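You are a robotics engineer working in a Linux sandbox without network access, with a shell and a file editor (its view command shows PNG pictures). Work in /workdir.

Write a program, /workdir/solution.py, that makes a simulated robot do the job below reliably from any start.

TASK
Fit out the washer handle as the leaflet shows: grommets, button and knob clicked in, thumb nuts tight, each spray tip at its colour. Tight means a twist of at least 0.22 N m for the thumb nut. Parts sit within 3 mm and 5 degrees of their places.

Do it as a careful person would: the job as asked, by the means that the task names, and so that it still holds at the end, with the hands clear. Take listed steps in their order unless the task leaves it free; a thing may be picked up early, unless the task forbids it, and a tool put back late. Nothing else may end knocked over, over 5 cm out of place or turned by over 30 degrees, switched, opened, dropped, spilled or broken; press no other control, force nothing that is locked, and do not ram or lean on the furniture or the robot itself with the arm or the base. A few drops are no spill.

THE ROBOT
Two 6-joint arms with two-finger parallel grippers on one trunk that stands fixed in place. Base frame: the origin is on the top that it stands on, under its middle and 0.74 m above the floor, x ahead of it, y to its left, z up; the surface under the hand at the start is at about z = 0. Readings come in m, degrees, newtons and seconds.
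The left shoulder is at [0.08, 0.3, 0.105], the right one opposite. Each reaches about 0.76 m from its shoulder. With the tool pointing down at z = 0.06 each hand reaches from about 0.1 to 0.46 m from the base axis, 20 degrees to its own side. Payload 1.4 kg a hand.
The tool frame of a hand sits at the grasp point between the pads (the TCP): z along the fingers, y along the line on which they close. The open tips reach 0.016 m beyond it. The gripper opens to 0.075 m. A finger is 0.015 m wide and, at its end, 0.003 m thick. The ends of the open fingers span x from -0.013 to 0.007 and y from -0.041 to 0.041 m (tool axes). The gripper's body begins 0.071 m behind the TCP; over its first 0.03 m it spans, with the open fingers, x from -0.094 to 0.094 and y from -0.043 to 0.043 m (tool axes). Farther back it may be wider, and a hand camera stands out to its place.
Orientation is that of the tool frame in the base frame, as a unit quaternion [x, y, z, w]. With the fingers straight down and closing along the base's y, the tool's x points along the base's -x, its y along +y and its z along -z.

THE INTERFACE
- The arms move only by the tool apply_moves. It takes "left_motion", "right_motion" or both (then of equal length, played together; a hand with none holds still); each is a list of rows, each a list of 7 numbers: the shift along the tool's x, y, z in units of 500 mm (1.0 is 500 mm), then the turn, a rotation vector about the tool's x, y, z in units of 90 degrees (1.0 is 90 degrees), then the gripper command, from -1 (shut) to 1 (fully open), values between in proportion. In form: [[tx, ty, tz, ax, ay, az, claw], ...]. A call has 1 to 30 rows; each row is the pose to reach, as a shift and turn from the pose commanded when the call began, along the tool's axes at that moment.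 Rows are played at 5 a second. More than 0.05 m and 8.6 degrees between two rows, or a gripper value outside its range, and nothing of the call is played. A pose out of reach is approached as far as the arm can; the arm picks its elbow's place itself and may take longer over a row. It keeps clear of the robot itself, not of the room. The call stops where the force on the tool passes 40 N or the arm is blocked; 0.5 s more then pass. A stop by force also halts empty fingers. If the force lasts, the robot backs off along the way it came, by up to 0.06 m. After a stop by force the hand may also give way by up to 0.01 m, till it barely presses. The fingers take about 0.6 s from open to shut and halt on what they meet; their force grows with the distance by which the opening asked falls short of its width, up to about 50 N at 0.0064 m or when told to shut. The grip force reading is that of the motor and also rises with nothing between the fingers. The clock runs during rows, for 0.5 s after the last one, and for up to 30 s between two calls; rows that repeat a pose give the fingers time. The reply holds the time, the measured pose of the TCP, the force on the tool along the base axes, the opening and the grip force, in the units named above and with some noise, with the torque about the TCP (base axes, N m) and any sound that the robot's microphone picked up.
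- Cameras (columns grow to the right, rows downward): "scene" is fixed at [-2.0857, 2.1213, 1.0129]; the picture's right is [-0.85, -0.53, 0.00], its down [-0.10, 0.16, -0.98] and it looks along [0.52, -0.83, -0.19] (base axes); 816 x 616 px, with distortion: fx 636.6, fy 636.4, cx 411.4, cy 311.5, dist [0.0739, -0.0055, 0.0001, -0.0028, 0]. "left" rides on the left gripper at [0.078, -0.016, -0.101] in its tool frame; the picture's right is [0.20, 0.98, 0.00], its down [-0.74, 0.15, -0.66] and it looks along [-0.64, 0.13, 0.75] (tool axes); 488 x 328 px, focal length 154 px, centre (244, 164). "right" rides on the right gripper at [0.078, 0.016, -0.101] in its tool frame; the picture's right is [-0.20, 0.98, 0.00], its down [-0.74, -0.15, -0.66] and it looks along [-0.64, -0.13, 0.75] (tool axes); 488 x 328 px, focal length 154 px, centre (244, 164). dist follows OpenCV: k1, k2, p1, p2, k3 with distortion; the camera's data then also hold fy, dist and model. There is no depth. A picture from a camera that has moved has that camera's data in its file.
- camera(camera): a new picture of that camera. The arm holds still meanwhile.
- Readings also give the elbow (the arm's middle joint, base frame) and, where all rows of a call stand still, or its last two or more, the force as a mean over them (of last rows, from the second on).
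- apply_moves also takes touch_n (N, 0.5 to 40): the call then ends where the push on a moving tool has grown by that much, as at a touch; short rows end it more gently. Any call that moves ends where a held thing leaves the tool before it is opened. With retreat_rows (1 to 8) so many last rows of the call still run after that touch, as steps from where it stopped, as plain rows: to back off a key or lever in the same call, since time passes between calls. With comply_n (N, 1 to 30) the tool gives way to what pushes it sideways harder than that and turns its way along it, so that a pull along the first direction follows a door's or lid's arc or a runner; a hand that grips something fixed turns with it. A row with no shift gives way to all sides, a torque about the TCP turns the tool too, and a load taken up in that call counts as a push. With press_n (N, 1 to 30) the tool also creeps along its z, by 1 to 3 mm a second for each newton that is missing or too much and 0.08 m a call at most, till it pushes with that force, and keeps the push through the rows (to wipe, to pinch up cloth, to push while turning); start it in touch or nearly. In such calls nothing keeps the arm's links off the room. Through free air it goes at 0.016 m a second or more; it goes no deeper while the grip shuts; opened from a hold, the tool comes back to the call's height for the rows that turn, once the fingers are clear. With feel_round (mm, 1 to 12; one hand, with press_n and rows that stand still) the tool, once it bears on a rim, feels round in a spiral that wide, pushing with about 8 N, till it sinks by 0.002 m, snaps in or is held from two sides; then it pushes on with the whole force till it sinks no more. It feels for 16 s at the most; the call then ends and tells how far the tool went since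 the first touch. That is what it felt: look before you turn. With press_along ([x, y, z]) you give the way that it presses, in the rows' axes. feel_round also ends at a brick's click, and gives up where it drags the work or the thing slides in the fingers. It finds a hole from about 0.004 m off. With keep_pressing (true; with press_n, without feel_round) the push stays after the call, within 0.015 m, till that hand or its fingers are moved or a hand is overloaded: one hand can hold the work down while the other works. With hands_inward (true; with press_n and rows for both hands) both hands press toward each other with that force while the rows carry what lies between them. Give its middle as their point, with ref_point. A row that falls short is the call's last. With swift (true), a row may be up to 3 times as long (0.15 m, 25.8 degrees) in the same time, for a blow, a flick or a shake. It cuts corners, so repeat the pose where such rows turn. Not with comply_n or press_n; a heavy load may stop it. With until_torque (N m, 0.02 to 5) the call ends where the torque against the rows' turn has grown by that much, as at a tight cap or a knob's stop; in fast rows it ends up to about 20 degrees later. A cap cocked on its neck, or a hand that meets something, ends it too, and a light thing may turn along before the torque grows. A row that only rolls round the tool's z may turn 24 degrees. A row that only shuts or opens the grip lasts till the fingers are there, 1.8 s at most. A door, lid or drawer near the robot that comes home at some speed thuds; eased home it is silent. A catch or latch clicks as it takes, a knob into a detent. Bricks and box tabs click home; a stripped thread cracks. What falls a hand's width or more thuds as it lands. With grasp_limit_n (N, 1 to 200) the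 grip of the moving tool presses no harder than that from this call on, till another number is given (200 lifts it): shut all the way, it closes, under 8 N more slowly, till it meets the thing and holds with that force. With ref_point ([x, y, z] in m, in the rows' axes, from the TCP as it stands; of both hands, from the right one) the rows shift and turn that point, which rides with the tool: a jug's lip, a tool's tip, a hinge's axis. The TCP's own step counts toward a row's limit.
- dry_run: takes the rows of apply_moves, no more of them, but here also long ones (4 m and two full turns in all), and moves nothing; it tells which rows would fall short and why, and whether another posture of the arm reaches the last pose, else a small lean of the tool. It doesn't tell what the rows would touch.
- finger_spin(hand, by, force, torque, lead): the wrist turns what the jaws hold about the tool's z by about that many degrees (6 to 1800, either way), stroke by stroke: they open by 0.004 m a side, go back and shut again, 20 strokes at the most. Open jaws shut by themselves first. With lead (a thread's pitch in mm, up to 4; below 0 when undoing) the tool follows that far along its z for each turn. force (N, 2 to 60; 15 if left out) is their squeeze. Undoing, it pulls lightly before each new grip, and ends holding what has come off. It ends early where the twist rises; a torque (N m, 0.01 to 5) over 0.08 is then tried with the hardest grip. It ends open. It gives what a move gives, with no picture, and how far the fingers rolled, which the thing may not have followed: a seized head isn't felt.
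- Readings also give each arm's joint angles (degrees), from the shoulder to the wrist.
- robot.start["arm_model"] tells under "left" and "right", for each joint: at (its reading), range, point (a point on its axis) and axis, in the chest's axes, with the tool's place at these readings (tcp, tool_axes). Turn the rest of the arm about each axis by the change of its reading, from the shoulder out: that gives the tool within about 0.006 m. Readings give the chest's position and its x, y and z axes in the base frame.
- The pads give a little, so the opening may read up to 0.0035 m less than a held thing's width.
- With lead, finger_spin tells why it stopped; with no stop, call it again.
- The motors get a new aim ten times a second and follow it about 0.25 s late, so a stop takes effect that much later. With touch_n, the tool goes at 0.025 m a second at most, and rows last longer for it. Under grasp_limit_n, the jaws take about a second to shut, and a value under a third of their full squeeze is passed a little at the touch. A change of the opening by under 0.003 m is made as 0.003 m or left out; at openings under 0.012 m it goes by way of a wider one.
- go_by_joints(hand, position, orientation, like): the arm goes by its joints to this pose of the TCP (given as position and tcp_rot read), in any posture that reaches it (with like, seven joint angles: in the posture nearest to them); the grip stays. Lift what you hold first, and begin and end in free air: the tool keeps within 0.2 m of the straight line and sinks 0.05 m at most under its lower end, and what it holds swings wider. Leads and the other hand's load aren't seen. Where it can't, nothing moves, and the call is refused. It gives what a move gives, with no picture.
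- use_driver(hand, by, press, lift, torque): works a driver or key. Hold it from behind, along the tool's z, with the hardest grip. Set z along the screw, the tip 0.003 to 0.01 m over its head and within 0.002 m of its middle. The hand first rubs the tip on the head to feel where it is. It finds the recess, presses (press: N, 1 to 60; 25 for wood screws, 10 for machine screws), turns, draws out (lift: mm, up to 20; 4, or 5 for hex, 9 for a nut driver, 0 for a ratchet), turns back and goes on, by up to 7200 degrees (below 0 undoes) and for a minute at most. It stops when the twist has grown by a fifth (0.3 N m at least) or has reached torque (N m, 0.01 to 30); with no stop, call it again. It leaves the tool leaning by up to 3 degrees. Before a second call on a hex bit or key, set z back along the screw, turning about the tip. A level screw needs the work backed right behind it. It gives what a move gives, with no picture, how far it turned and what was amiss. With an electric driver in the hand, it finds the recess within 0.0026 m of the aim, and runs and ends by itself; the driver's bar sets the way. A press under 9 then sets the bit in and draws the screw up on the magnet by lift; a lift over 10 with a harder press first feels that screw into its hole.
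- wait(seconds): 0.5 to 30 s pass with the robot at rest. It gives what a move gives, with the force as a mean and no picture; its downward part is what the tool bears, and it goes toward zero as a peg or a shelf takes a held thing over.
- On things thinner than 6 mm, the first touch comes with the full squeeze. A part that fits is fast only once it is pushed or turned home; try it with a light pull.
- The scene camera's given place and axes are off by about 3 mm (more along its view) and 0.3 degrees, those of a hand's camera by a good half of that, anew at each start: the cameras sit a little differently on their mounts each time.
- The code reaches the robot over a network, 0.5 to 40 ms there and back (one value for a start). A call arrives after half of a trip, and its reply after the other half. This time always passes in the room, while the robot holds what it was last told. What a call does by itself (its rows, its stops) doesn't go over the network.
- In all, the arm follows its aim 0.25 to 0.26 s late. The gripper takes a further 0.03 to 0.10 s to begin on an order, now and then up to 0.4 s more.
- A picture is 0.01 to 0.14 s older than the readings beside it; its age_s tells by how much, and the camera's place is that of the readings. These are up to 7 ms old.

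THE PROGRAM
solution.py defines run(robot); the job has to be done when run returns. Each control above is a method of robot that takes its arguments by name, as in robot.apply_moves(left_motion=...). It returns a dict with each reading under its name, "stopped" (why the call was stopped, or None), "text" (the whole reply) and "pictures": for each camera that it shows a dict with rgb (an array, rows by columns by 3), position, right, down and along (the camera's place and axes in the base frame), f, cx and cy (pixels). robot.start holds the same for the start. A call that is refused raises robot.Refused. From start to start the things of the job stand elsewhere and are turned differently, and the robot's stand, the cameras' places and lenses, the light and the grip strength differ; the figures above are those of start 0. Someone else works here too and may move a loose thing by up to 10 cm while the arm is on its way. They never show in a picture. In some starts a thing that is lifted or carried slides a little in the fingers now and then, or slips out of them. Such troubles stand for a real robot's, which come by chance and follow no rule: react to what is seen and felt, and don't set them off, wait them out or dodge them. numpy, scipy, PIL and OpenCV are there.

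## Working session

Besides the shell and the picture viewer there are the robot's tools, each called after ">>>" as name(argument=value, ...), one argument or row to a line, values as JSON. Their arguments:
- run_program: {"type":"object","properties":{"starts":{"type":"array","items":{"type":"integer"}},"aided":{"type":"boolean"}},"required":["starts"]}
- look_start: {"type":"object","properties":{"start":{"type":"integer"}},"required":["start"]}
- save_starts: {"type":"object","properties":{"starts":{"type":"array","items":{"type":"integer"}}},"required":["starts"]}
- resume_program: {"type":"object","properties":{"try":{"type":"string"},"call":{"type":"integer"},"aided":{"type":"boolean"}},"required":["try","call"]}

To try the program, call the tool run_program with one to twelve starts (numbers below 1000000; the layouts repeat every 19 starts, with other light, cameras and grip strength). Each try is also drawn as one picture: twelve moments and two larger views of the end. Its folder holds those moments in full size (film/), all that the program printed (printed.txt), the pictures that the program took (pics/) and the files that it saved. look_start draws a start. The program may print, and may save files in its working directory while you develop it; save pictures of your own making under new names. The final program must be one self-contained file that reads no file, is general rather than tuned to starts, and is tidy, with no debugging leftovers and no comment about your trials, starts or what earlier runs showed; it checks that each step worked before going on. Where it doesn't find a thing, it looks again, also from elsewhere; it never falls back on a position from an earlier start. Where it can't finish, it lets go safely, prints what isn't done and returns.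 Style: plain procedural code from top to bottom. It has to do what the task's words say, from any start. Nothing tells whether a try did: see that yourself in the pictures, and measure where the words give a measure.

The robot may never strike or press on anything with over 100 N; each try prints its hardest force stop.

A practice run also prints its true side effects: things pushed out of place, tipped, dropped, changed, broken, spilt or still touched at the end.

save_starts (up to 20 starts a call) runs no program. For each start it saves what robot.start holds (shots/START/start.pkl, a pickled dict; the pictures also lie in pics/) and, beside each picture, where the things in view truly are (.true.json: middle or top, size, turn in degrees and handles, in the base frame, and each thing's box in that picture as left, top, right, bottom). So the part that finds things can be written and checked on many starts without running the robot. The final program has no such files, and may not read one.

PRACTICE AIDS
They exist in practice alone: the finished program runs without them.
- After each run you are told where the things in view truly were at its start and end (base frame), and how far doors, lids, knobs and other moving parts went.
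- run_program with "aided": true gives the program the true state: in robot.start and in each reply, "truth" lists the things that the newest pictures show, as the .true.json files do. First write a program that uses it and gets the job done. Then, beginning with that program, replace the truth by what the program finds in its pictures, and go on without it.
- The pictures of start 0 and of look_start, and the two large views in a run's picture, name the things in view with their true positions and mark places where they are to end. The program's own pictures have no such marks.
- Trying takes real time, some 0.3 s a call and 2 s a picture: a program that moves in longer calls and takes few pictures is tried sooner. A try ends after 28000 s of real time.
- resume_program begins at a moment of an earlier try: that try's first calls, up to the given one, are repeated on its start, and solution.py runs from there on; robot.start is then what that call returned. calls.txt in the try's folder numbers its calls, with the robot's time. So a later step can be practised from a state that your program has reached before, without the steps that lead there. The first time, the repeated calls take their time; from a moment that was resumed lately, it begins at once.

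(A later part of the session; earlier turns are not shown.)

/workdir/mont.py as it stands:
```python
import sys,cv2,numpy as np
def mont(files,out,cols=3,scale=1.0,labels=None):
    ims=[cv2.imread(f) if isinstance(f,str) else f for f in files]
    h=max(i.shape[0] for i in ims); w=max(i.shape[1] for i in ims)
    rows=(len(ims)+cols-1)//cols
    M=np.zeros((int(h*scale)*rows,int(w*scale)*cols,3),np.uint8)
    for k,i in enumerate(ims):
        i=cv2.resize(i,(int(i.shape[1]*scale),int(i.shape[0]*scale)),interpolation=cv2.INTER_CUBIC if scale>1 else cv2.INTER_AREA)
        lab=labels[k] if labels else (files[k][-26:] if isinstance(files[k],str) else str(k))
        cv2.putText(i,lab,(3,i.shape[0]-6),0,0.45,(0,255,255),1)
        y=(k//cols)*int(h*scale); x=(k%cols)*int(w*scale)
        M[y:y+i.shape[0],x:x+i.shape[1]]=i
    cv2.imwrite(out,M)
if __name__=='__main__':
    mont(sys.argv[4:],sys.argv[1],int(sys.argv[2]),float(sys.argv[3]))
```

View /tmp/m.png

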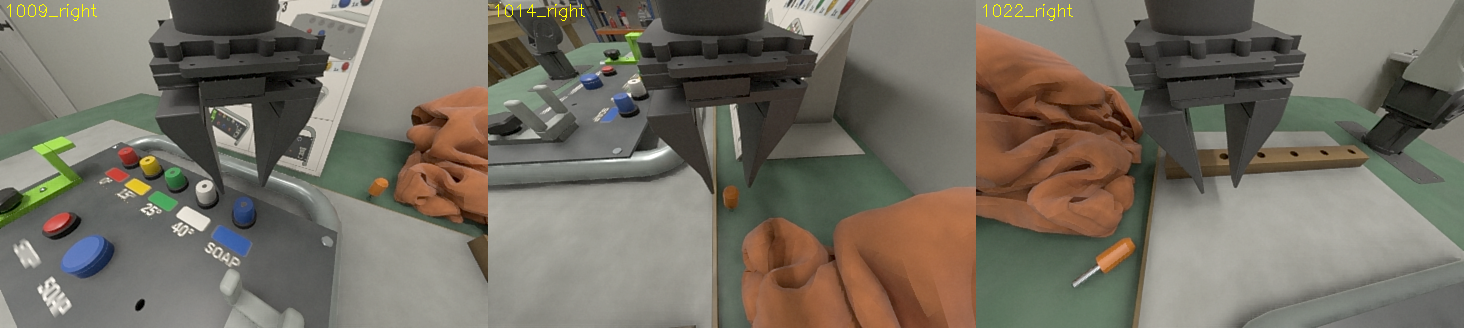

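```bash
cd /workdir; cat src/p5_find.py; cat src/p4_parts.py
```

```text
# ---------------------------------------------------------------- telling paints apart

# For each coloured paint: its hue and that hue's leeway in degrees, and the least saturation.
HUES = {RED: (27, 13, 0.55), YELLOW: (77, 14, 0.75), GREEN: (164, 17, 0.5), BLUE: (-106, 22, 0.35),
        ORANGE: (50, 10, 0.82), LIME: (122, 20, 0.5), BRASS: (82, 35, 0.25)}
# How much it tells against an edge that the same paint lies on its other side too.
DISTINCT = np.array([0.9, 0.9, 0.9, 0.0, 0.9, 0.7, 0.9, 0.5, 0.0, 0.5, 0.0, 0.0, 0.0], np.float32)
MAT_SPOTS = np.array([(x, y, BOARD_Z) for x in np.arange(-0.13, 0.17, 0.02) for y in np.arange(-0.42, 0.42, 0.02)
                      if abs(y) > 0.22])


def ramp(x, low, high):
    return np.clip((x - low) / (high - low), 0, 1)


def balance_colours(views):
    """Learn each camera's white from the grey mat."""
    for arm in job.arms:
        greys = []
        for view in [view for view in views if view.arm is arm]:
            pixels, depth = project(view, MAT_SPOTS)
            seen = in_sight(view, pixels, depth) & ~hidden(MAT_SPOTS, view.pose[:3, 3], FIXTURE)
            if seen.sum() > 30:
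                greys.append(np.median(sample(view.image, pixels[seen][None])[0], 0))
        arm.white = np.float32(np.median(greys, 0) if greys else [145] * 3)


def paint_maps(view):
    """One map for each paint of how like it each pixel is, stacked one under the other."""
    if view.maps is None:
        r, g, b = cv2.split(view.image / view.arm.white + np.float32(0.03))
        light = (r + g + b) / 3
        saturation, hue = cv2.cartToPolar((r - g) / light, ((r + g) / 2 - b) / light)
        maps, glare = np.ones((len(PAINTS), *light.shape), np.float32), 1 + 1.5 * ramp(light, 0.8, 1.4)
        for paint, (middle, leeway, least) in HUES.items():
            maps[paint] = ramp(np.abs(wrap(hue - middle * DEG)), 1.3 * leeway * DEG, 0.7 * leeway * DEG)
            maps[paint] *= ramp(saturation * glare, 0.7 * least, 1.15 * least) * ramp(light, 0.08, 0.16)
        maps[BLACK] = ramp(light, 0.68, 0.42) * ramp(saturation * light, 0.125, 0.065)
        maps[HOLE] = ramp(light, 0.8, 0.35)
        maps[WHITE] = maps[GREY] = ramp(saturation, 0.22, 0.11) * ramp(light, 0.2, 0.4)
        maps[STEEL] = ramp(saturation, 0.9, 0.5)
        view.maps = (maps * 255).astype(np.uint8).reshape(-1, light.shape[1])
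    return view.maps


def edge_merit(view, left, right, paints):
    """From 0 to 1, how much the pixels either side of edges (rows) look like the edges' paints."""
    maps = paint_maps(view)
    inside, outside = sample(view.image, left) / view.arm.white, sample(view.image, right) / view.arm.white
    level = (inside + outside) @ np.full(3, 1 / 6, np.float32) + 0.15
    darker = (outside - inside) @ np.full(3, 0.577, np.float32)
    contrast = np.where(paints[:, :1] == HOLE, darker, np.where(paints[:, 1:] == HOLE, -darker, norm(inside - outside)))
    merit = ramp(contrast / level, 0.04, 0.22)
    for here, there, paint, beside in ((left, right, *paints.T), (right, left, *paints.T[::-1])):
        offset = np.c_[0 * paint, paint * len(view.image)][:, None].astype(np.float32)
        merit = merit * sample(maps, here + offset) / 255
        merit = merit * (1 - (DISTINCT[paint] * (beside == OTHER))[:, None] * sample(maps, there + offset) / 255)
    return merit


# ---------------------------------------------------------------- fitting a part's pose


def drawn(view, edges, pose):
    """The pixels, normals and depths of a part's edges."""
    pixels, depth = project(view, apply(pose, edges[:, :3]))
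    along = unit(project(view, apply(pose, edges[:, :3] + 1e-4 * edges[:, 3:6]))[0] - pixels)
    return pixels, along[:, ::-1] * [1, -1], depth


def trace(view, kind, pose, covers, reach):
    """Search across a part's edges, as far as the reach in metres."""
    edges, paints = outline(view, kind, pose, covers)
    pixels, normals, depth = drawn(view, edges, pose)
    keep = in_sight(view, pixels, depth)
    if keep.sum() < 6:
        return None
    edges, paints, pixels, normals = edges[keep], paints[keep], pixels[keep], normals[keep]
    scale = view.f / np.median(depth[keep])
    reach = np.ceil(np.clip(reach * scale, 1.5, 9))
    offsets = np.arange(-reach - 1, reach + 1.01, 0.5)
    grid = pixels[:, None] + offsets[:, None] * normals[:, None]
    profile = sample(view.image, grid, cv2.INTER_CUBIC)
    slope, grid, offsets = norm(profile[:, 2:] - profile[:, :-2]), grid[:, 2:-2], offsets[2:-2]
    apart = np.clip(0.0014 * scale, 1.1, 2.0) * normals[:, None]
    merit = edge_merit(view, grid + apart, grid - apart, paints)
    left, mid, right = slope[:, :-2], slope[:, 1:-1], slope[:, 2:]
    score = (mid >= left) & (mid >= right)
    score = score * np.sqrt(mid) * merit * np.exp(-(offsets / reach) ** 2 * 0.8)
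    best = (np.arange(len(edges)), score.argmax(1))
    offset = offsets[best[1]] + 0.25 * (left - right)[best] / np.minimum((left - 2 * mid + right)[best], -1e-6)
    return Record(points=edges[:, :3], pixels=pixels + normals * offset[:, None], normals=normals, reach=reach,
                  scale=scale, merit=merit[best] * (score[best] > 0), paints=paints,
                  worth=np.where(paints[:, 0] == paints[:, 1], 0.4, 1.0) * np.where((paints == HOLE).any(1), 1.5, 1.0))


def fit_part(views, kind, pose, spread, covers=FIXTURE, reaches=(0.004, 0.0025, 0.0015, 0.001)):
    """Fit a pose, known within the spread, to pictures. Gives it with its share of matching edges.

    Each picture may be a little out of place, most of all along its line of sight.
    """
    middle, count, doubts = frame(kind.middle), 6 + 3 * len(views), [np.diag(np.square(spread))]
    start = pose = pose @ middle
    for view in views:
        sight = (pose[:3, 3] - view.pose[:3, 3]) * 0.0004 / kind.radius
        loose = 1e-5 if len(views) == 1 else 0.0006 if view.fitted else 0.0015
        doubts.append(np.outer(sight, sight) + np.eye(3) * loose ** 2)
    prior, slips = np.linalg.inv(block_diag(*doubts)), np.zeros((len(views), 3))
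    for reach in reaches:
        traces = [trace(view, kind, shifted(pose, slip) @ inverse(middle), covers, reach) for view, slip in zip(views, slips)]
        for _ in range(2):
            H, g, hits, total = prior.copy(), prior @ np.r_[step_between(pose, start), -slips.ravel()], 0.0, 0.0
            for k, (view, found) in enumerate(zip(views, traces)):
                if found:
                    points = apply(pose, found.points - kind.middle)
                    miss, gradient = edge_misses(view, points + slips[k], found.pixels, found.normals)
                    J = np.zeros((len(miss), count))
                    J[:, :3] = J[:, 6 + 3 * k:9 + 3 * k] = gradient
                    J[:, 3:6] = cross(points - pose[:3, 3], gradient)
                    weights = found.merit * found.worth / (1 + (miss / (0.33 * found.reach)) ** 2) / (0.4 * found.reach) ** 2
                    H, g = H + J.T @ (J * weights[:, None]), g + J.T @ (weights * miss)
                    close = np.exp(-(miss / (0.45 + 0.0005 * found.scale)) ** 2)
                    hits += np.sum(found.worth * ramp(found.merit, 0, 0.5) * close) * found.scale / 1000
                    total += found.worth.sum() * found.scale / 1000
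            step = np.linalg.solve(H, g)
            pose, slips = nudged(pose, step[:6]), slips + step[6:].reshape(-1, 3)
    return Record(kind=kind, pose=pose @ inverse(middle), share=hits / (total + 3), rank=hits / (total + 3), seen=total)


# ---------------------------------------------------------------- searching for parts

STANDING = np.r_[0.005, 0.005, 0.0008, 0.7 * DEG, 0.7 * DEG, 20 * DEG]
LYING = np.r_[0.005, 0.005, 0.003, 15 * DEG, 15 * DEG, 20 * DEG]


def middle_of(part):
    return apply(part.pose, part.kind.middle)


def tilt_of(pose):
    return np.arccos(np.clip(pose[2, 2], -1, 1))


def drop_height(points):
    """How far sets of points have to rise, or to sink, to rest on the bench or the fixture."""
    return (floor_under(points) - points[..., 2]).max(-1)


def postures(kind, upright):
    """Turns of a part in which it may lie about."""
    leaning = [] if kind.turns == 1 else [np.array([np.sin(a), 0, np.cos(a)]) for a in np.array([25, 48, 135]) * DEG]
    for up in [UP] if upright else kind.rests[1:] + leaning:
        count = 24 if kind.turns == 1 else 12 if abs(up[2]) < 0.99 else 36 // kind.turns // 3 * 6 if kind.turns else 1
        for k in range(count if kind.turns != 6 or abs(up[2]) < 0.99 else 2):
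            yield rot_z(2 * np.pi * k / count) @ aligning(up, UP)


def scan(views, kind, place, span, upright):
    """Try a part's outline in many poses round a place. Gives the best for each turn of it, best first."""
    pitch = 0.004 if kind.turns == 1 else 0.0025
    steps = np.arange(-np.ceil(span / pitch), np.ceil(span / pitch) + 1) * pitch
    shifts = np.array([(x, y, 0) for x in steps for y in steps if np.hypot(x, y) <= span + pitch / 2])
    rack = norm(place[:2] - rack_holes()).min() < span + 0.005 and kind in TIPS and upright
    results = []
    for axes in postures(kind, upright):
        pose = frame([*place[:2], 0], axes) @ frame(-kind.middle)
        if kind.turns == 1:
            shifts[:, 2] = floor_under(place + shifts) - apply(pose, kind.skin)[:, 2].min()
        else:
            shifts[:, 2] = drop_height(apply(pose, kind.skin[::2]) + shifts[:, None] * [1, 1, 0])
        if rack:
            shifts[norm((place + shifts)[:, None, :2] - rack_holes()).min(1) < 0.004, 2] -= 0.016
        typical, sums, counts = np.median(shifts[:, 2]) * UP, np.zeros(len(shifts)), np.full(len(shifts), 6.0)
        for view in views:
            edges, paints = outline(view, kind, shifted(pose, typical))
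            edges, paints = edges[::1 + len(edges) // 60], paints[::1 + len(edges) // 60]
            normals = drawn(view, edges, shifted(pose, typical))[1]
            pixels, depth = project(view, apply(pose, edges[:, :3])[:, None] + shifts)
            seen = in_sight(view, pixels, depth)
            apart = normals[:, None] * np.maximum(0.7 * pitch * view.f / np.maximum(depth[..., None], 0.03), 1.2)
            sums += np.sum(edge_merit(view, pixels + apart, pixels - apart, paints) * seen, 0)
            counts += seen.sum(0)
        best = np.argmax(sums / counts)
        results.append((sums[best] / counts[best], shifted(pose, shifts[best])))
    return sorted(results, key=lambda result: -result[0])


def views_of(place, radius, views, count=3):
    """The pictures that show a place best, and from different sides."""
    points, ranked = place + radius * np.vstack([np.eye(3), -np.eye(3)[:2], [0, 0, 0]]) * [1, 1, 0.5], []
    for view in views:
        pixels, depth = project(view, points)
        seen = (in_sight(view, pixels, depth) & ~hidden(points, view.pose[:3, 3], FIXTURE)).mean()
        if seen > 0.45:
            ranked.append([seen ** 2 / np.sqrt(depth[-1] * norm(place - view.pose[:3, 3])), view])
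    chosen = []
    while ranked and len(chosen) < count:
        chosen.append(ranked.pop(int(np.argmax([value for value, _ in ranked])))[1])
        for entry in ranked:
            entry[0] *= min(1, 0.5 + norm(unit(entry[1].pose[:3, 3] - place) - unit(chosen[-1].pose[:3, 3] - place)))
    return chosen


def identify(views, kinds, place, span, covers, enough=0.72):
    """The kind and pose that explain best what lies near a place."""
    fits = []
    for upright, kind in itertools.product((True, False), kinds):
        near = views_of(place, kind.radius, views)
        if not near or not upright and any(fit.share > enough for fit in fits):
            continue
        guesses = scan(near, kind, place, span + 0.015 * (kind.turns == 1), upright)[:2 if upright else 5]
        for pose in [pose for rough, pose in guesses if rough > 0.13]:
            flat = abs(pose[2, 2]) > 0.999
            fits.append(fit_part(near, kind, pose, STANDING if flat else LYING, covers))
            fits[-1].rank += 0.05 * flat + 0.02 * upright
            if flat and 0.2 < fits[-1].share < 0.85:
                fits.append(fit_part(near, kind, fits[-1].pose, LYING * [1, 1, 2, 1, 1, 1], covers,
                                     (0.006, 0.005, 0.004, 0.0025, 0.0015, 0.001)))
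    best = max(fits, key=lambda fit: fit.rank, default=None)
    if best and best.kind is KNOB:
        best.pose = knob_way_up(views_of(place, KNOB.radius, views), best.pose, covers)
    return best


def knob_way_up(views, pose, covers):
    """Only its hole tells the knob's ends apart."""
    poses, holes = [pose, pose @ frame(2 * KNOB.middle, rot_x(np.pi))], [[], []]
    for view, k in itertools.product(views, (0, 1)):
        found = trace(view, KNOB, poses[k], covers, 0.0015)
        holes[k] += list(found.merit[(found.paints == HOLE).any(1)]) if found else []
    seen = [np.sum(np.array(merits) - 0.45) for merits in holes]
    return poses[int(seen[1] > seen[0])]


def oddness(view):
    """Where grey and white pixels differ from their like nearby, as they don't on the bare mat."""
    grey = cv2.erode(np.split(paint_maps(view), len(PAINTS))[GREY], np.ones((3, 3), np.uint8)).astype(np.float32) / 255
    light = np.log(cv2.GaussianBlur((view.image / view.arm.white).mean(2), (0, 0), 0.7) + 0.1)
    weight, first, second = [cv2.GaussianBlur(grey * light ** k, (0, 0), 3) for k in range(3)]
    return ramp(np.sqrt(np.maximum(second * weight - first ** 2, 0)) / (weight + 0.15), 0.02, 0.08)


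def darkness(view):
    """Where a picture is darker than round about, as black parts are on the dark panel."""
    light = view.image.mean(2).astype(np.uint8)
    return ramp(cv2.GaussianBlur(light, (0, 0), 1.5) / (cv2.medianBlur(light, 61) + np.float32(1)), 0.92, 0.72)


def places_of(paint, views, spots, known):
    """Where the pictures agree that something of a paint lies, likeliest first."""
    votes, weights = np.zeros(len(spots)), np.full(len(spots), 0.25)
    for view in views:
        eye, (pixels, depth) = view.pose[:3, 3], project(view, spots)
        seen = np.flatnonzero(in_sight(view, pixels, depth) & (norm(spots - eye) < 0.45))
        seen = seen[~hidden(spots[seen], eye, FIXTURE + known, -0.001)]
        if len(seen):
            like = cv2.GaussianBlur(np.split(paint_maps(view), len(PAINTS))[paint], (0, 0), 2.0)
            like = sample(like, pixels[seen][:, None])[:, 0] / 255
            if paint in (WHITE, GREY):
                behind = eye + (spots[seen] - eye) * ((eye[2] - BOARD_Z) / (eye[2] - spots[seen, 2]))[:, None]
                on_mat = distance_to(BOARD, behind) < 0.007
                like = np.where(on_mat, sample(oddness(view), pixels[seen][:, None])[:, 0], like)
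            if paint == BLACK:
                behind = eye + (spots[seen] - eye) * ((eye[2] - PANEL_Z) / (eye[2] - spots[seen, 2]))[:, None]
                like *= np.where(distance_to(PANEL, behind) < 0.002, sample(darkness(view), pixels[seen][:, None])[:, 0], 1)
            weight = np.minimum(0.2 / norm(spots[seen] - eye), 1.5) ** 2
            votes[seen] += weight * like
            weights[seen] += weight
    votes, places = votes / weights, []
    while votes.max() > 0.3 and len(places) < 24:
        near = norm(spots[:, :2] - spots[votes.argmax(), :2]) < 0.014
        places.append(np.average(spots[near], 0, votes[near] ** 4))
        votes[norm(spots[:, :2] - places[-1][:2]) < 0.02] = 0
    return places


def solids_of(parts):
    return [solid for part in parts for solid in placed(part.kind.solids, part.pose)]


def others_of(part):
    return solids_of([other for other in job.parts if other.pose is not None and other is not part])


def overlaps(fit, others):
    return gap_of(apply(fit.pose, fit.kind.centre)[None], np.zeros(1), solids_of(others)) < 0.003 or any(
        norm(middle_of(fit) - middle_of(other)) < 0.012 for other in others)


def find_parts(views, regions):
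    """Search pictures for the missing parts within some regions."""
    spots = np.array([(x, y, z) for region in regions for x in np.arange(*region[:2], 0.006)
                      for y in np.arange(*region[2:], 0.006) for z in (0.009, 0.024)])
    spots[:, 2] += floor_under(spots)
    spots = spots[gap_of(spots[:, None], np.zeros(1), BACKDROP) > 0]
    wanted = [part for part in job.parts if part is not job.left.held and part is not job.right.held]
    for paint in (LIME, RED, BLUE, YELLOW, GREEN, ORANGE, BLACK, GREY, WHITE):
        kinds = [part.kind for part in wanted if part.pose is None
                 and (part.kind.paint == paint or part.kind is BUTTON and paint == RED)]
        known = [part for part in job.parts if part.pose is not None]
        covers, fits = solids_of(known), []
        for place in places_of(paint, views, spots, covers) if kinds else []:
            sure = [fit for fit in fits if fit.share > 0.66]
            if len(sure) >= len(kinds):
                break
            if gap_of(place[None], np.zeros(1), solids_of(sure)) > 0.01:
                fit = identify(views, list({kind.name: kind for kind in kinds}.values()), place, 0.009, FIXTURE + covers)
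                fits += [fit] if fit and fit.share > 0.4 and not overlaps(fit, known + sure) else []
        for fit in sorted(fits, key=lambda fit: -fit.rank):
            part = next((part for part in wanted if part.kind is fit.kind and part.pose is None), None)
            if part and not overlaps(fit, known):
                part.pose, part.last = fit.pose, None
                part.sure = int(fit.share > 0.62 and tilt_of(fit.pose) < 3 * DEG and fit.kind is not KNOB)
                known.append(part)
# ---------------------------------------------------------------- the parts' shapes

PAINTS = TIP_COLOURS + ["orange", "lime", "black", "grey", "brass", "steel", "hole", "other"]
RED, YELLOW, GREEN, WHITE, BLUE, ORANGE, LIME, BLACK, GREY, BRASS, STEEL, HOLE, OTHER = range(len(PAINTS))


def faced(edges, left, right, paints, sharp):
    """Edges with the normals and paints of the faces to their left and right, and whether they show as creases."""
    columns = [np.broadcast_to(column, (len(edges), np.shape(column)[-1])) for column in (left, right, paints, [sharp])]
    return np.hstack([edges] + columns)


def lathe(profile, lobes=0.0, sides=36):
    """The edges of a turned body. The profile runs from bottom to top as (radius, height, paint above) in mm."""
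    angles = np.arange(sides) * 2 * np.pi / sides
    rings = []
    for radius, height, _ in profile:
        radius = radius - lobes * (radius > 12) * (1 - np.cos(6 * angles)) / 2
        rings.append(np.c_[radius * np.cos(angles), radius * np.sin(angles), height + 0 * angles] / 1000)
    normals = [unit(cross(np.roll(a + b, -1, 0) - a - b, np.roll(b - a, -1, 0) + b - a) * 1e6)
               for a, b in zip(rings, rings[1:])]
    edges = []
    for k, (a, b) in enumerate(zip(rings, rings[1:])):
        paint = profile[k][2]
        for share in segment([0, 0, 0], [1, 0, 0], 0.0022 / norm(b - a)[0])[:, 0]:
            if abs(b - a)[0, 2] > 0.0012:
                edges.append(faced(np.c_[a + share * (b - a), unit(b - a)], np.roll(normals[k], 1, 0), normals[k],
                                   [paint, paint], 0))
        if k:
            chord = np.roll(a, -1, 0) - a
            ring = faced(np.c_[a + chord / 2, unit(chord)], normals[k], normals[k - 1], [paint, profile[k - 1][2]],
                         paint != profile[k - 1][2])
            edges.append(ring[::max(1, int(0.0022 / norm(chord).mean()))])
    return np.vstack(edges)


def block_edges(blocks):
    """The edges of a body made of boxes, without those where two boxes join flush."""
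    edges = []
    for n, block in enumerate(blocks):
        for k, i, j in itertools.product(range(3), (-1, 1), (-1, 1)):
            along, left, right = np.eye(3)[k], i * np.eye(3)[(k + 1) % 3], j * np.eye(3)[(k + 2) % 3]
            along, half = along * i * j, (block.high - block.low) / 2
            middle = block.low + half + (left + right) * half
            row = segment(middle - along * (half - 0.001), middle + along * (half - 0.001), 0.0035)
            outside = [row[:, :3] + 0.0005 * (a - b) for a, b in ((left, right), (right, left))]
            free = np.all([distance_to(other, points) > 0 for other in blocks for points in outside], 0)
            edges.append(faced(row[free], left, right, [block.paint] * 2, n < 2))
    return np.vstack(edges)


def make_kind(name, solids, edges, skin, turns):
    """A kind of part. Turns tells how often it repeats round its axis; zero for a round one."""
    volumes = [np.prod(solid.high - solid.low) for solid in solids]
    centre = np.average([(solid.low + solid.high) / 2 for solid in solids], 0, volumes)
    faces, rests = ConvexHull(skin).equations, [UP]
    for face in faces:
        foot = centre - (face[:3] @ centre + face[3]) * face[:3]
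        up = -face[:3] if turns == 1 else np.array([norm(face[:2]), 0, -face[2]])
        if (faces[:, :3] @ foot + faces[:, 3]).max() < 1e-6 and max(rest @ up for rest in rests) < np.cos(9 * DEG):
            rests.append(up)
    low, high = skin.min(0), skin.max(0)
    middle = (low + high) / 2 * ([1, 1, 1] if turns == 1 else UP)
    return Record(name=name, solids=solids, edges=edges, skin=skin, turns=turns, rests=rests, centre=centre,
                  middle=middle, height=high[2], radius=norm(skin - middle).max(), paint=solids[np.argmax(volumes)].paint)


def turned_kind(name, profile, lobes=0.0):
    steps = [(a, b) for a, b in zip(profile, profile[1:]) if b[1] - a[1] > 0.9]
    solids = [drum((a[0] + b[0] - lobes * (a[0] > 12)) / 2000, a[1] / 1000, b[1] / 1000, a[2]) for a, b in steps]
    skin = np.vstack([circle(0, 0, z / 1000, r / 1000, r * 5.2e-4)[:, :3] for r, z, paint in profile
                      if r > 2.9 and paint != HOLE])
    return make_kind(name, solids, lathe(profile, lobes), skin, 6 if lobes else 0)


def bracket_kind(name, paint, blocks):
    """A plate with two holes, the one for the stud at its origin, and blocks (in mm) on its far end."""
    blocks = [box(*np.array(block) / 1000, paint) for block in [(-18, 64, -16, 16, 0, 7.8)] + blocks]
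    edges = [block_edges(blocks)]
    for x in (0, PIN_X - STUD_X):
        edges.append(faced(circle(x, 0, blocks[0].high[2], 0.0035, 0.0018), UP, UP, [HOLE, paint], 1))
        edges.append(faced(circle(x, 0, 0, 0.0035, 0.0018), -UP, -UP, [paint, HOLE], 1))
    corners = [corner for block in blocks for corner in itertools.product(*zip(block.low, block.high))]
    return make_kind(name, blocks, np.vstack(edges), np.vstack([corners, edges[0][::5, :3]]), 1)


TIPS = [turned_kind(TIP_COLOURS[paint] + " spray tip", [
    (0, 0, BRASS), (4.6, 0, BRASS), (5.5, 1.5, BRASS), (5.5, 16, paint), (10.2, 16, paint), (10.3, 29, paint),
    (8.8, 34, paint), (2.8, 34, STEEL), (0, 34, STEEL)]) for paint in range(5)]
CLEANER = turned_kind("tip cleaner", [(0, 0, STEEL), (3, 0, STEEL), (3, 17.7, ORANGE), (7.4, 17.7, ORANGE),
                                      (7.4, 38, ORANGE), (5, 42, ORANGE), (0, 42, ORANGE)])
GROMMET = turned_kind("grommet", [(0, 0, HOLE), (6, 0, BLACK), (9.3, 0, BLACK), (9.4, 7.8, BLACK), (13.5, 7.8, BLACK),
                                  (13.5, 15, BLACK), (6, 15, HOLE), (0, 15, HOLE)])
NUT = turned_kind("thumb nut", [(0, 0, HOLE), (3, 0, BLACK), (9.9, 0, BLACK), (9.9, 6, BLACK), (15.8, 6, BLACK),
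                                (17, 7.5, BLACK), (17, 15.4, BLACK), (14.3, 18, BLACK), (0, 18, BLACK)], 2.7)
BUTTON = turned_kind("stop button", [(0, 0, BLACK), (9.8, 0, BLACK), (9.8, 10, BLACK), (13.4, 10, BLACK), (13.4, 18, BLACK),
                                     (10.8, 18, RED), (10.8, 21.5, RED), (5, 23.3, RED), (0, 23.3, RED)])
KNOB = turned_kind("soap knob", [(0, 0, HOLE), (3.3, 0, BLUE), (15, 0, BLUE), (14.9, 16, BLUE), (12.9, 18, BLUE),
                                 (0, 18, BLUE)])
HOOK = bracket_kind("hose hook", LIME, [(54.3, 64, -15.8, 15.8, 7.8, 55), (64, 84, -15.8, 15.8, 48, 55)])
HOLDER = bracket_kind("gun holder", GREY, [(52.2, 64, -21.5, 21.5, 7.8, 19), (53, 63, -21.3, -13.5, 19, 51.3),
                                           (53, 63, 13.5, 21.3, 19, 51.3)])


def outline(view, kind, pose, covers=()):
    """A part's edges as a camera would see them, with the paints to their left and right."""
    eye = apply(inverse(pose), view.pose[:3, 3])
    rays = unit(eye - kind.edges[:, :3])
    facing = np.sum(kind.edges[:, 6:12].reshape(-1, 2, 3) * rays[:, None], -1)
    front = facing > 0
    keep = (front[:, 0] != front[:, 1]) | ((facing > 0.22).all(1) & (kind.edges[:, 14] > 0))
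    edges, front, rays = kind.edges[keep], front[keep], rays[keep]
    beside = edges[:, :3] + unit(cross(rays, edges[:, 3:6])) * np.where(front[:, :1], -0.0007, 0.0007)
    nearest, behind = np.full(len(edges), np.inf), np.full(len(edges), OTHER)
    for solid in kind.solids:
        enter, leave = ray_spans(solid, beside, -rays, 0.0003)
        first = (leave > enter) & (enter < nearest)
        nearest, behind = np.where(first, enter, nearest), np.where(first, solid.paint, behind)
    paints = np.where(front, edges[:, 12:14], behind[:, None]).astype(int)
    points = apply(pose, edges[:, :3])
    keep = (nearest > -0.004) & ((paints[:, 0] != paints[:, 1]) | (edges[:, 14] > 0))
    keep &= norm(cross(rays, edges[:, 3:6])) > 0.3
    keep[keep] = ~hidden(points[keep], view.pose[:3, 3], covers, 0.0006)
    return edges[keep, :6], paints[keep]
```

```bash
cd /workdir; cat dev/harness.py | head -120; grep -n "NO PLAN\|NO WAY\|STOP\|SLIP\|GONE\|NOT ENT" runs/033_start*/notes.txt | cut -c1-260 | grep -v start97 | head -60
```

```text
import pickle, time, os, sys, traceback, numpy as np, cv2
np.set_printoptions(precision=4,suppress=True,linewidth=200)
class Recorder:
    """Logs calls and replies; keeps truth aside."""
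    def __init__(s,robot):
        s.r=robot; s.Refused=robot.Refused; s.start=robot.start; s.log=[('start',{},s.pack(robot.start))]; s.truths=[]; s.note(robot.start); s.cpu=time.process_time()
    def note(s,r):
        t=r.get('truth')
        if t: s.truths.append(t['things'] if isinstance(t,dict) else t)
    def pack(s,r):
        r=dict(r)
        if r.get('pictures'): r['pictures']={k:dict(p,rgb=None) for k,p in r['pictures'].items()}
        r['text']='\n'.join(l for l in r.get('text','').split('\n') if not l.startswith(('left','right','chest','truth','clock')))[:600]
        return r
    def __getattr__(s,name):
        def f(**k):
            try: r=getattr(s.r,name)(**k)
            except s.Refused as e:
                s.log.append((name,k,{'refused':str(e)})); raise
            s.log.append((name,k,s.pack(r))); s.note(r); return r
        return f
    def dump(s): pickle.dump(s.log,open('log.pkl','wb'))
def unpack(r):
    r=dict(r)
    if r.get('pictures'): r['pictures']={k:dict(p,rgb=cv2.imdecode(p['rgb'],1)) for k,p in r['pictures'].items()}
    return r
class Replay:
    class Refused(Exception): pass
    class End(BaseException): pass
    def __init__(s,run,stop=None):
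        s.log=pickle.load(open(f'/workdir/runs/{run}/log.pkl','rb')); s.start=unpack(s.log[0][2]); s.i=0; s.stop=stop or len(s.log); s.truths=[]
        Recorder.note(s,s.start)
    def __getattr__(s,name):
        def f(**k):
            s.i+=1
            if s.i>=s.stop: raise s.End()
            n,k0,r=s.log[s.i]
            if n!=name: print('DIVERGED',s.i,n,name); raise s.End()
            if 'refused' in r: raise s.Refused(r['refused'])
            Recorder.note(s,r); return unpack(r)
        return f
def library(g):
    import glob
    for f in sorted(glob.glob('/workdir/src/p*.py')): exec(compile(open(f).read(),f,'exec'),g)
def slim(view):
    d={k:v for k,v in vars(view).items() if k not in('arm','image') and not k.startswith('_')}
    d['name']=view.arm.name; d['png']=cv2.imencode('.png',view.image.astype('u1'))[1]; d['free']=cv2.imencode('.png',view.free.astype('u1'))[1]; d.pop('maps',None)
    return d
def fat(d):
    from types import SimpleNamespace as R
    v=R(**d); v.image=cv2.imdecode(v.png,1).astype('f4'); v.free=cv2.imdecode(v.free,0)>0; v.arm=R(name=v.name,side=1 if v.name=='left' else -1); return v
def load_views(run): return [fat(d) for d in pickle.load(open(f'/workdir/runs/{run}/views.pkl','rb'))]
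def up(im): return np.ascontiguousarray(im[::-1,::-1,::-1]).astype('u1')
sys.path.insert(0,'/workdir')
from mont import mont
def overlay(v,P,k=2,col=(255,0,255),im=None):
    if im is None: im=cv2.resize(np.ascontiguousarray(v.image[...,::-1]).astype('u1'),None,fx=k,fy=k,interpolation=cv2.INTER_CUBIC)
    Q=(P[:,:3]-v.pose[:3,3])@v.pose[:3,:3]; Q=Q[Q[:,2]>0.01]; p=((Q[:,:2]/Q[:,2:]*v.f+v.centre+0.5)*k-0.5).round().astype(int)
    p=p[(p[:,0]>=0)&(p[:,0]<im.shape[1]-1)&(p[:,1]>=0)&(p[:,1]<im.shape[0]-1)]
    im[p[:,1],p[:,0]]=col
    if k>=2: im[p[:,1]+1,p[:,0]]=col; im[p[:,1],p[:,0]+1]=col
    return im
def flip(im): return im[::-1,::-1].copy()
def crop(v,c,half,n=200,gamma=0.7):
    z=c-v.pose[:3,3]; z=z/np.linalg.norm(z); x=np.cross(z,[0,0,1.]); x/=np.linalg.norm(x); y=np.cross(z,x); a=np.linspace(-half,half,n)
    Q=(c+a[None,:,None]*x+a[:,None,None]*y-v.pose[:3,3])@v.pose[:3,:3]; p=(Q[...,:2]/np.maximum(Q[...,2:],1e-3)*v.f+v.centre).astype('f4')
    im=np.clip(cv2.remap(v.image,p[...,0],p[...,1],cv2.INTER_CUBIC),0,255)
    im=(255*(im[...,::-1]/255)**gamma).astype('u1').copy()
    def pix(P):
        d=P[:,:3]-v.pose[:3,3]; d=d*(np.linalg.norm(c-v.pose[:3,3])/(d@z))[:,None]
        return ((np.c_[d@x,d@y]+half)/(2*half)*(n-1)).round().astype(int)
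    return im,pix
def dots(im,p,col=(255,0,255)):
    for x,y in p:
        if 0<=x<im.shape[1]-1 and 0<=y<im.shape[0]-1: im[y:y+2,x:x+2]=col
    return im
RUNS=['012_start0']+['013_start%d'%s for s in (1,4,6,7,8,10,13,14,16,17)]

import glob
def pics(run):
    F=glob.glob(f'/workdir/runs/{run}/pics/*t.png')
    return sorted(F,key=lambda f:(int(os.path.basename(f).split('_')[0]),f))[2:]
def light_views(run):
    from types import SimpleNamespace as R
    V=[R(**d) for d in pickle.load(open(f'/workdir/runs/{run}/light_views.pkl','rb'))]
    for v,f in zip(V,pics(run)): v.file=f; v.maps=None
    return V
def loaded(v):
    v.image=cv2.imread(v.file)[...,::-1].astype('f4'); return v
class Rerun:
    """Replays a recorded try with its pictures, whatever the program asks."""
    class Refused(Exception): pass
    class End(BaseException): pass
    def __init__(s,run,stop=None):
        s.log=pickle.load(open(f'/workdir/runs/{run}/log.pkl','rb')); s.files=pics(run); s.i=0; s.k=0; s.stop=stop or len(s.log); s.truths=[]
        s.start=dict(s.log[0][2]); s.start['pictures']={k:dict(p,rgb=np.zeros((328,488,3),'u1')) for k,p in s.start['pictures'].items()}; Recorder.note(s,s.start)
    def __getattr__(s,name):
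        def f(**k):
            s.i+=1
            if s.i>=s.stop: raise s.End()
            n,k0,r=s.log[s.i]
            if n!=name: print('DIVERGED',s.i,n,name); raise s.End()
            if 'refused' in r: raise s.Refused(r['refused'])
            Recorder.note(s,r)
            if n=='camera':
                r=dict(r,pictures={c:dict(p,rgb=cv2.imread(s.files[s.k])[...,::-1].copy()) for c,p in r['pictures'].items()}); s.k+=1
            return r
        return f
runs/033_start100/notes.txt:14:#256 v61 pick grommet right 1.4 lean8 0.74 [0.2 -0.2 -0.0] e [0.2 -0.8 0.2] w23.3 grip 0.70 [0.6 -0.3 -0.0] hand 0.73 hand 0.85 [-0.6 0.2 -2.2] 0 SLIP hand 0.84 enter [-1.1 -0.2 -0.4] t0.5 hand 0.82 hand 0.90 enter [-0.8 -0.4 -2.
runs/033_start100/notes.txt:40:#717 v129 pick red spray tip left 4.1 lean32 0.83 [-0.0 -0.5 0.0] e [0.4 -0.3 -2.2] w19.1 grip 0.66 [0.2 0.2 0.0] hand 0.50 hand 0.41 enter [1.0 -0.3 -1.7] t0.5 hand 0.31 [-0.0 -0.0 -6.8] 0 SLIP urged [-0.3 0.5 -21.4] 4:-4.9 8:-3
runs/033_start100/notes.txt:46:#762 v140 pick green spray tip right 2.5 lean24 0.87 [0.3 -0.1 0.1] e [-0.4 -0.7 0.5] w19.4 grip 0.52 [0.4 0.3 0.0] hand 0.50 hand 0.36 [-0.0 -0.0 -9.0] 0 SLIP enter [-0.3 0.2 -18.2] t0.3 4:-9.7 8:-7.9
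runs/033_start103/notes.txt:5:#146 v46 pick grommet left 4.7 lean32 0.82 [1.1 0.3 -0.0] e [-0.5 -0.5 -0.8] w23.6 grip 0.71 [0.3 -0.5 0.1] hand 0.77 hand 0.80 hand 0.54 [0.1 -0.2 0.7] 1 enter [-1.3 -0.2 -2.4] t1.4 hand 0.56 [0.0 0.0 2.0] 2 SLIP hand 0.41 [-0.1 
runs/033_start103/notes.txt:42:#738 v138 pick red spray tip right 6.1 lean40 0.85 [-0.3 0.0 0.1] e [0.6 -0.3 0.5] w19.2 grip 0.75 [0.1 -0.1 0.1] hand 0.63 hand 0.64 enter [0.6 -1.0 -1.4] t0.6 wide hand 0.60 [0.0 -0.0 -3.7] 0 SLIP urged [-1.4 -2.2 -18.8] 4:-2.9
runs/033_start103/notes.txt:57:#871 v172 wide pick white spray tip left 11.9 lean33 0.86 [-0.3 -1.1 0.3] e [0.2 -0.1 -0.0] w19.6 grip 0.82 [0.0 -0.3 0.0] down rack 0 [-101.7 -342.6 16.0] t0 3.5 NO WAY to enter down rack 2 [-1.7 -342.1 16.0] t0 5.3 NO WAY to en
runs/033_start107/notes.txt:51:#842 v153 pick green spray tip left 3.1 lean24 0.79 [-0.4 0.3 0.1] e [-0.2 0.2 0.7] w19.4 grip 0.39 [-0.1 -0.0 -0.0] hand 0.51 hand 0.36 [-0.0 0.1 -9.4] 0 SLIP enter [-0.5 0.0 -19.6] t1.3 4:-5.8 8:-7.2
runs/033_start127/notes.txt:46:#785 v143 pick red spray tip left 4.4 lean32 0.89 [-0.1 0.2 0.1] e [-0.4 0.6 1.0] w19.3 grip 0.55 [-0.1 -0.1 -0.0] hand 0.56 hand 0.29 [0.0 -0.0 -6.9] 0 SLIP enter [-1.3 0.1 -11.6] t1.8 4:-0.2 8:-0.8
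runs/033_start127/notes.txt:49:#813 v148 pick yellow spray tip left 4.6 lean32 0.90 [0.1 0.4 0.0] e [-0.5 0.9 -0.6] w19.6 grip 0.30 [0.2 0.3 -0.0] hand 0.53 hand 0.30 [0.0 0.0 -6.9] 0 SLIP enter [-0.6 0.4 -17.4] t1.7 4:-5.8 8:-4.8
runs/033_start149/notes.txt:2:#86 v27 pick grommet left 3.3 lean24 0.89 [0.8 0.7 -0.1] e [-0.5 0.7 -0.2] w21.7 grip 0.68 [-0.0 -1.2 0.1] hand 0.25 [-0.1 0.0 -4.7] 0 SLIP GONE
runs/033_start149/notes.txt:42:#762 v133 pick red spray tip right 7.0 lean40 0.78 [0.6 0.1 0.1] e [-0.3 -0.8 -0.3] w19.4 wide grip 0.62 [0.2 0.4 0.1] hand 0.59 OFF 1.0 hand 0.60 hand 0.47 enter [0.4 -0.2 -2.3] t0.5 wide hand 0.58 [0.0 -0.0 -3.7] 0 SLIP urged [
runs/033_start95/notes.txt:5:#139 v38 pick grommet left 0.9 lean0 0.81 [-0.1 0.1 -0.1] e [-0.3 1.0 -0.2] w23.5 grip 0.75 [0.6 -0.3 -0.0] hand 0.73 STOP stopped in row 8 (left hand): the held thing left the tool; the commanded pose is now the measured one hand 
runs/033_start98/notes.txt:7:#167 v48 pick grommet right 1.8 lean16 0.91 [-0.1 0.1 -0.1] e [-0.8 -0.0 -1.1] w23.5 grip 0.78 [0.3 0.2 -0.0] STOP stopped in row 2 (right hand): the held thing left the tool; the commanded pose is now the measured one wide hand 0.
runs/033_start99/notes.txt:35:#611 v148 NO PLAN gun holder examine gun holder 0.32 [-79.0 209.1 29.8] t88
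runs/033_start99/notes.txt:38:#661 v168 NO PLAN gun holder examine gun holder 0.33 [-4.0 -188.5 65.2] t94
runs/033_start99/notes.txt:43:#705 v187 NO PLAN gun holder wide stock 5 missing []
runs/033_start99/notes.txt:44:#705 v187 NO PLAN gun holder == gun holder False 1137
runs/033_start99/notes.txt:45:#716 v192 NO PLAN gun holder wide stock 5 missing []
runs/033_start99/notes.txt:46:#716 v192 NO PLAN gun holder == gun holder False 1159
runs/033_start99/notes.txt:51:#878 v209 pick red spray tip left 5.8 lean40 0.79 [0.3 -0.3 -0.2] e [-0.5 -0.5 0.8] w19.4 grip 0.44 [-0.1 -0.8 0.1] hand 0.44 [0.2 0.4 -3.9] 1 SLIP hand 0.32 enter [0.1 -0.5 -5.2] t0.9 4:0.7 8:-1.2
runs/033_start99/notes.txt:70:#1083 v251 NO PLAN gun holder stock 5 missing []
```

```bash
cd /workdir; sed -n 22,90p runs/033_start99/notes.txt | cut -c1-520; sed -n 57,60p runs/033_start103/notes.txt | cut -c1-900
```

```text
#385 v92 pick stop button left 0.9 lean0 0.49 [0.4 -0.6 -0.0] e [-0.8 0.4 -1.5] w25.2 grip 0.67 [0.2 0.4 -0.0] hand 0.57 hand 0.67 enter [-0.3 0.3 -6.8] t1.1 4:3.1
#395 v94 seen1 0.34 [0.1 0.0 1.8] t1 push 5:1.7 snap5 11:-0.9
#395 v94 == stop button True 531
#399 v96 UNFIT 22 0.00 examine soap knob 0.90 [178.7 387.4 20.8] t0
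#424 v100 pick soap knob left 1.9 lean16 0.85 [0.6 1.6 0.0] e [-0.9 -0.6 -1.0] w28.8 grip 0.72 [-1.4 0.3 -0.1] hand 0.76 hand 0.78 enter [0.1 0.4 -10.1] t1.4 4:0.3 snap6 9:-1.4
#424 v100 == soap knob True 567
#446 v105 pick hose hook left 2.4 lean0 0.77 [0.3 0.7 0.1] e [0.7 0.3 0.4] w28.9 grip 0.84 [0.2 0.2 -0.0] hand 0.73 hand 0.59 enter [-1.2 -0.1 -8.2] t1.8 4:-0.8 hand 0.75
#447 v106 seen1 0.54 [-1.2 -0.2 0.6] t1
#447 v106 == hose hook True 597
#549 v122 pick gun holder left 1.2 lean8 0.78 [0.2 0.8 -0.3] e [-0.0 -0.8 0.3] w43.0 grip 0.82 [-0.1 0.1 0.0] hand 0.74 hand 0.70 enter [-0.4 1.7 -0.5] t1.2 hand 0.69 OFF 1.5 hand 0.73 OFF 3.7 hand 0.75 hand 0.68 enter [-1.6 -0.0 -1.3] t0.5 hand 0.61 urged [-0.7 0.3 -4.4] 4:9.1 hand 0.46 [-0.3 0.4 -0.6] 2 4:6.9 hand 0.45 4:7.2 hand 0.42 4:7.1 hand 0.46 4:5.0 hand 0.37 4:4.8 hand 0.41 [-0.3 0.3 -0.6] 1 4:3.3 hand 0.38
#560 v127 seen1 0.31 [-0.1 1.9 10.6] t3 seen2 0.33 [-0.4 2.1 16.5] t2 examine gun holder 0.30 [-33.3 -160.6 71.7] t0
#571 v131 stock 4 missing ['gun holder']
#606 v146 UNFIT 20 0.00 stock 15 missing []
#611 v148 NO PLAN gun holder examine gun holder 0.32 [-79.0 209.1 29.8] t88
#620 v152 stock 4 missing ['gun holder']
#654 v166 wide stock 14 missing []
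#661 v168 NO PLAN gun holder examine gun holder 0.33 [-4.0 -188.5 65.2] t94
#673 v173 stock 5 missing []
#679 v175 examine gun holder 0.39 [-50.6 -163.9 67.7] t93
#690 v180 stock 5 missing []
#694 v182 examine gun holder 0.49 [-57.7 -142.3 48.5] t160
#705 v187 NO PLAN gun holder wide stock 5 missing []
#705 v187 NO PLAN gun holder == gun holder False 1137
#716 v192 NO PLAN gun holder wide stock 5 missing []
#716 v192 NO PLAN gun holder == gun holder False 1159
#737 v196 pick thumb nut left 1.0 lean0 0.90 [-0.2 0.2 -0.1] e [-0.2 -0.1 0.1] w32.4 grip 0.84 [-0.0 0.2 0.0] hand 0.78 hand 0.43 enter [0.1 0.2 -7.7] t1.8 4:-0.2
#839 v202 seen1 0.60 [-0.0 -0.0 5.9] t0 strokes left 2.4 -300 120 0.07 0.01 -0.06 0.04 -0.04 -0.11 -0.08 -0.03 -0.05 -0.07 -0.07 0.07 -0.04 -0.06 -0.02 -0.04 0.00 0.15 0.70 free -0.03
#848 v205 realign 3 [1.0 -0.6] 0.07
#848 v205 == thumb nut True 1413
#878 v209 pick red spray tip left 5.8 lean40 0.79 [0.3 -0.3 -0.2] e [-0.5 -0.5 0.8] w19.4 grip 0.44 [-0.1 -0.8 0.1] hand 0.44 [0.2 0.4 -3.9] 1 SLIP hand 0.32 enter [0.1 -0.5 -5.2] t0.9 4:0.7 8:-1.2
#879 v210 seen1 0.57 [-0.3 -0.3 -0.1] t1
#879 v210 == red spray tip True 1452
#921 v216 pick yellow spray tip right 6.5 lean40 0.84 [-0.6 -0.5 0.2] e [-0.7 -0.0 -0.2] w19.1 grip 0.56 [-0.4 -0.2 -0.1] hand 0.53 hand 0.51 enter [2.5 -0.3 0.5] t0.8 hand 0.50 hand 0.36 enter [-0.7 -0.7 -7.4] t0.9 4:-1.6 8:-1.6
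#922 v217 seen1 0.78 [0.0 -0.0 0.6] t0
#922 v217 == yellow spray tip True 1503
#950 v221 pick green spray tip left 1.7 lean16 0.74 [1.0 -0.6 0.2] e [-0.5 0.0 0.7] w19.2 grip 0.61 [0.3 0.2 -0.0] hand 0.46 hand 0.12 enter [-0.7 0.4 -13.0] t1.7 4:0.4 8:-0.4
#951 v222 seen1 0.75 [-0.2 -0.2 0.9] t1
#951 v222 == green spray tip True 1539
#980 v226 pick white spray tip right 3.4 lean24 0.72 [0.3 -0.1 0.0] e [0.4 -0.7 1.0] w19.2 grip 0.46 [0.2 -0.2 -0.0] hand 0.75 hand 0.59 enter [-0.1 -0.3 -7.0] t1.3 4:-0.6 8:-1.0
#981 v227 seen1 0.82 [0.1 -0.1 -0.1] t2
#981 v227 == white spray tip True 1575
#1008 v231 pick blue spray tip right 2.0 lean16 0.85 [0.6 -0.2 0.1] e [-1.1 0.1 -0.1] w19.1 grip 0.87 [-0.1 -0.1 0.0] hand 0.75 hand 0.66 enter [-0.3 -0.4 -10.6] t1.1 4:-1.7 8:-0.7
#1009 v232 seen1 0.81 [0.1 0.1 0.6] t1
#1009 v232 == blue spray tip True 1604
#1057 v240 pick tip cleaner right 1.0 lean8 0.84 [-0.2 -0.2 -0.0] e [0.4 0.3 0.9] w13.5 grip 0.70 [0.5 -0.2 -0.0] hand 0.65 hand 0.24 enter [2.2 1.3 -1.0] t0.7 hand 0.23 urged [2.2 1.4 -1.1] hand 0.22 OFF 1.7 hand 0.19 hand 0.16 enter [-0.5 0.8 -9.2] t1.2 4:-1.8
#1058 v241 seen1 0.35 [-0.3 0.1 1.0] t1
#1058 v241 == tip cleaner True 1652
#1071 v246 stop button seen3 0.52 [0.4 0.8 0.6] t4 soap knob seen3 0.84 [-0.1 -0.1 0.9] t0 hose hook seen3 0.77 [-0.7 1.2 -0.2] t1 thumb nut seen3 0.54 [-0.2 -0.3 1.0] t2 red spray tip seen3 0.70 [-0.1 -0.1 0.7] t1 yellow spray tip seen3 0.81 [-0.1 -0.1 0.9] t1 green spray tip seen3 0.75 [-0.3 0.1 1.0] t1 white spray tip seen3 0.84 [-0.2 0.0 -0.1] t0 blue spray tip seen3 0.63 [0.0 0.0 0.8] t0 tip cleaner seen3 0.76 [0.1 -0.1 0.2] t0
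#1083 v251 NO PLAN gun holder stock 5 missing []
#1110 v256 pick gun holder right 1.3 lean8 0.82 [-0.3 -0.6 0.2] e [0.7 0.2 0.6] w43.0 grip 0.78 [-0.4 0.5 -0.1] hand 0.87 hand 0.82 enter [0.1 -0.4 -7.7] t1.0 4:-1.2 hand 0.78
#1111 v257 seen1 0.79 [0.2 -0.5 -0.5] t1
#1111 v257 == gun holder True 1731
#1139 v262 pick thumb nut left 1.0 lean8 0.89 [-0.1 0.3 -0.1] e [0.1 0.6 0.0] w32.4 grip 0.77 [0.0 0.3 0.0] hand 0.72 OFF 2.2 hand 0.75 hand 0.69 enter [0.8 -0.3 -7.4] t0.6 4:0.0
#1242 v268 seen1 0.81 [-0.0 -0.0 6.4] t1 strokes left 2.4 -350 120 0.06 0.10 -0.01 0.06 -0.04 0.01 -0.02 -0.06 0.00 -0.03 -0.01 -0.04 -0.01 0.04 -0.07 0.13 -0.05 0.08 0.50 free 0.05
#1250 v271 realign 3 [0.8 -1.7] 0.25
#1250 v271 == thumb nut True 1986
#1258 v275 stop button seen3 0.49 [0.3 -0.1 0.1] t2 soap knob seen2 0.82 [0.1 0.0 0.1] t1 hose hook seen3 0.72 [-0.6 1.1 -0.7] t1 gun holder seen3 0.52 [-0.6 -0.4 0.1] t2 thumb nut seen3 0.74 [-0.1 0.2 0.7] t0 thumb nut seen2 0.86 [-0.2 -0.0 0.4] t0 red spray tip seen3 0.73 [-0.2 -0.1 -0.1] t1 yellow spray tip seen3 0.80 [-0.6 0.0 0.0] t2 green spray tip seen3 0.70 [-0.1 -0.1 0.5] t1 white spray tip seen3 0.72 [-0.3 0.2 0.4] t1 blue spray tip seen3 0.68 [-0.4 0.1 -0.3] t1 tip cleaner seen2 0.82 [0.4 0.1 1.5] t1
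#871 v172 wide pick white spray tip left 11.9 lean33 0.86 [-0.3 -1.1 0.3] e [0.2 -0.1 -0.0] w19.6 grip 0.82 [0.0 -0.3 0.0] down rack 0 [-101.7 -342.6 16.0] t0 3.5 NO WAY to enter down rack 2 [-1.7 -342.1 16.0] t0 5.3 NO WAY to enter down 0 1.0 [-176.0 16.2 4.8] t72 0.6 hand 0.83
#875 v174 examine white spray tip 0.75 [-178.8 -3.4 10.9] t89
#901 v178 pick white spray tip right 11.7 lean41 0.77 [-0.2 -0.5 0.3] e [-0.2 -0.5 0.3] w19.0 grip 0.62 [0.1 -0.0 -0.0] down rack 0 [-101.7 -342.6 16.0] t0 3.7 hand 0.54 hand 0.50 enter [-1.5 2.0 -9.5] t8.3
#928 v182 pick white spray tip right 2.1 lean16 0.92 [-0.7 0.6 0.1] e [-0.5 -0.9 0.8] w19.2 grip 0.78 [-0.0 -0.1 0.0] hand 0.79 hand 0.55 enter [-0.6 -0.7 -8.9] t1.1 4:-1.0 8:-0.6
```

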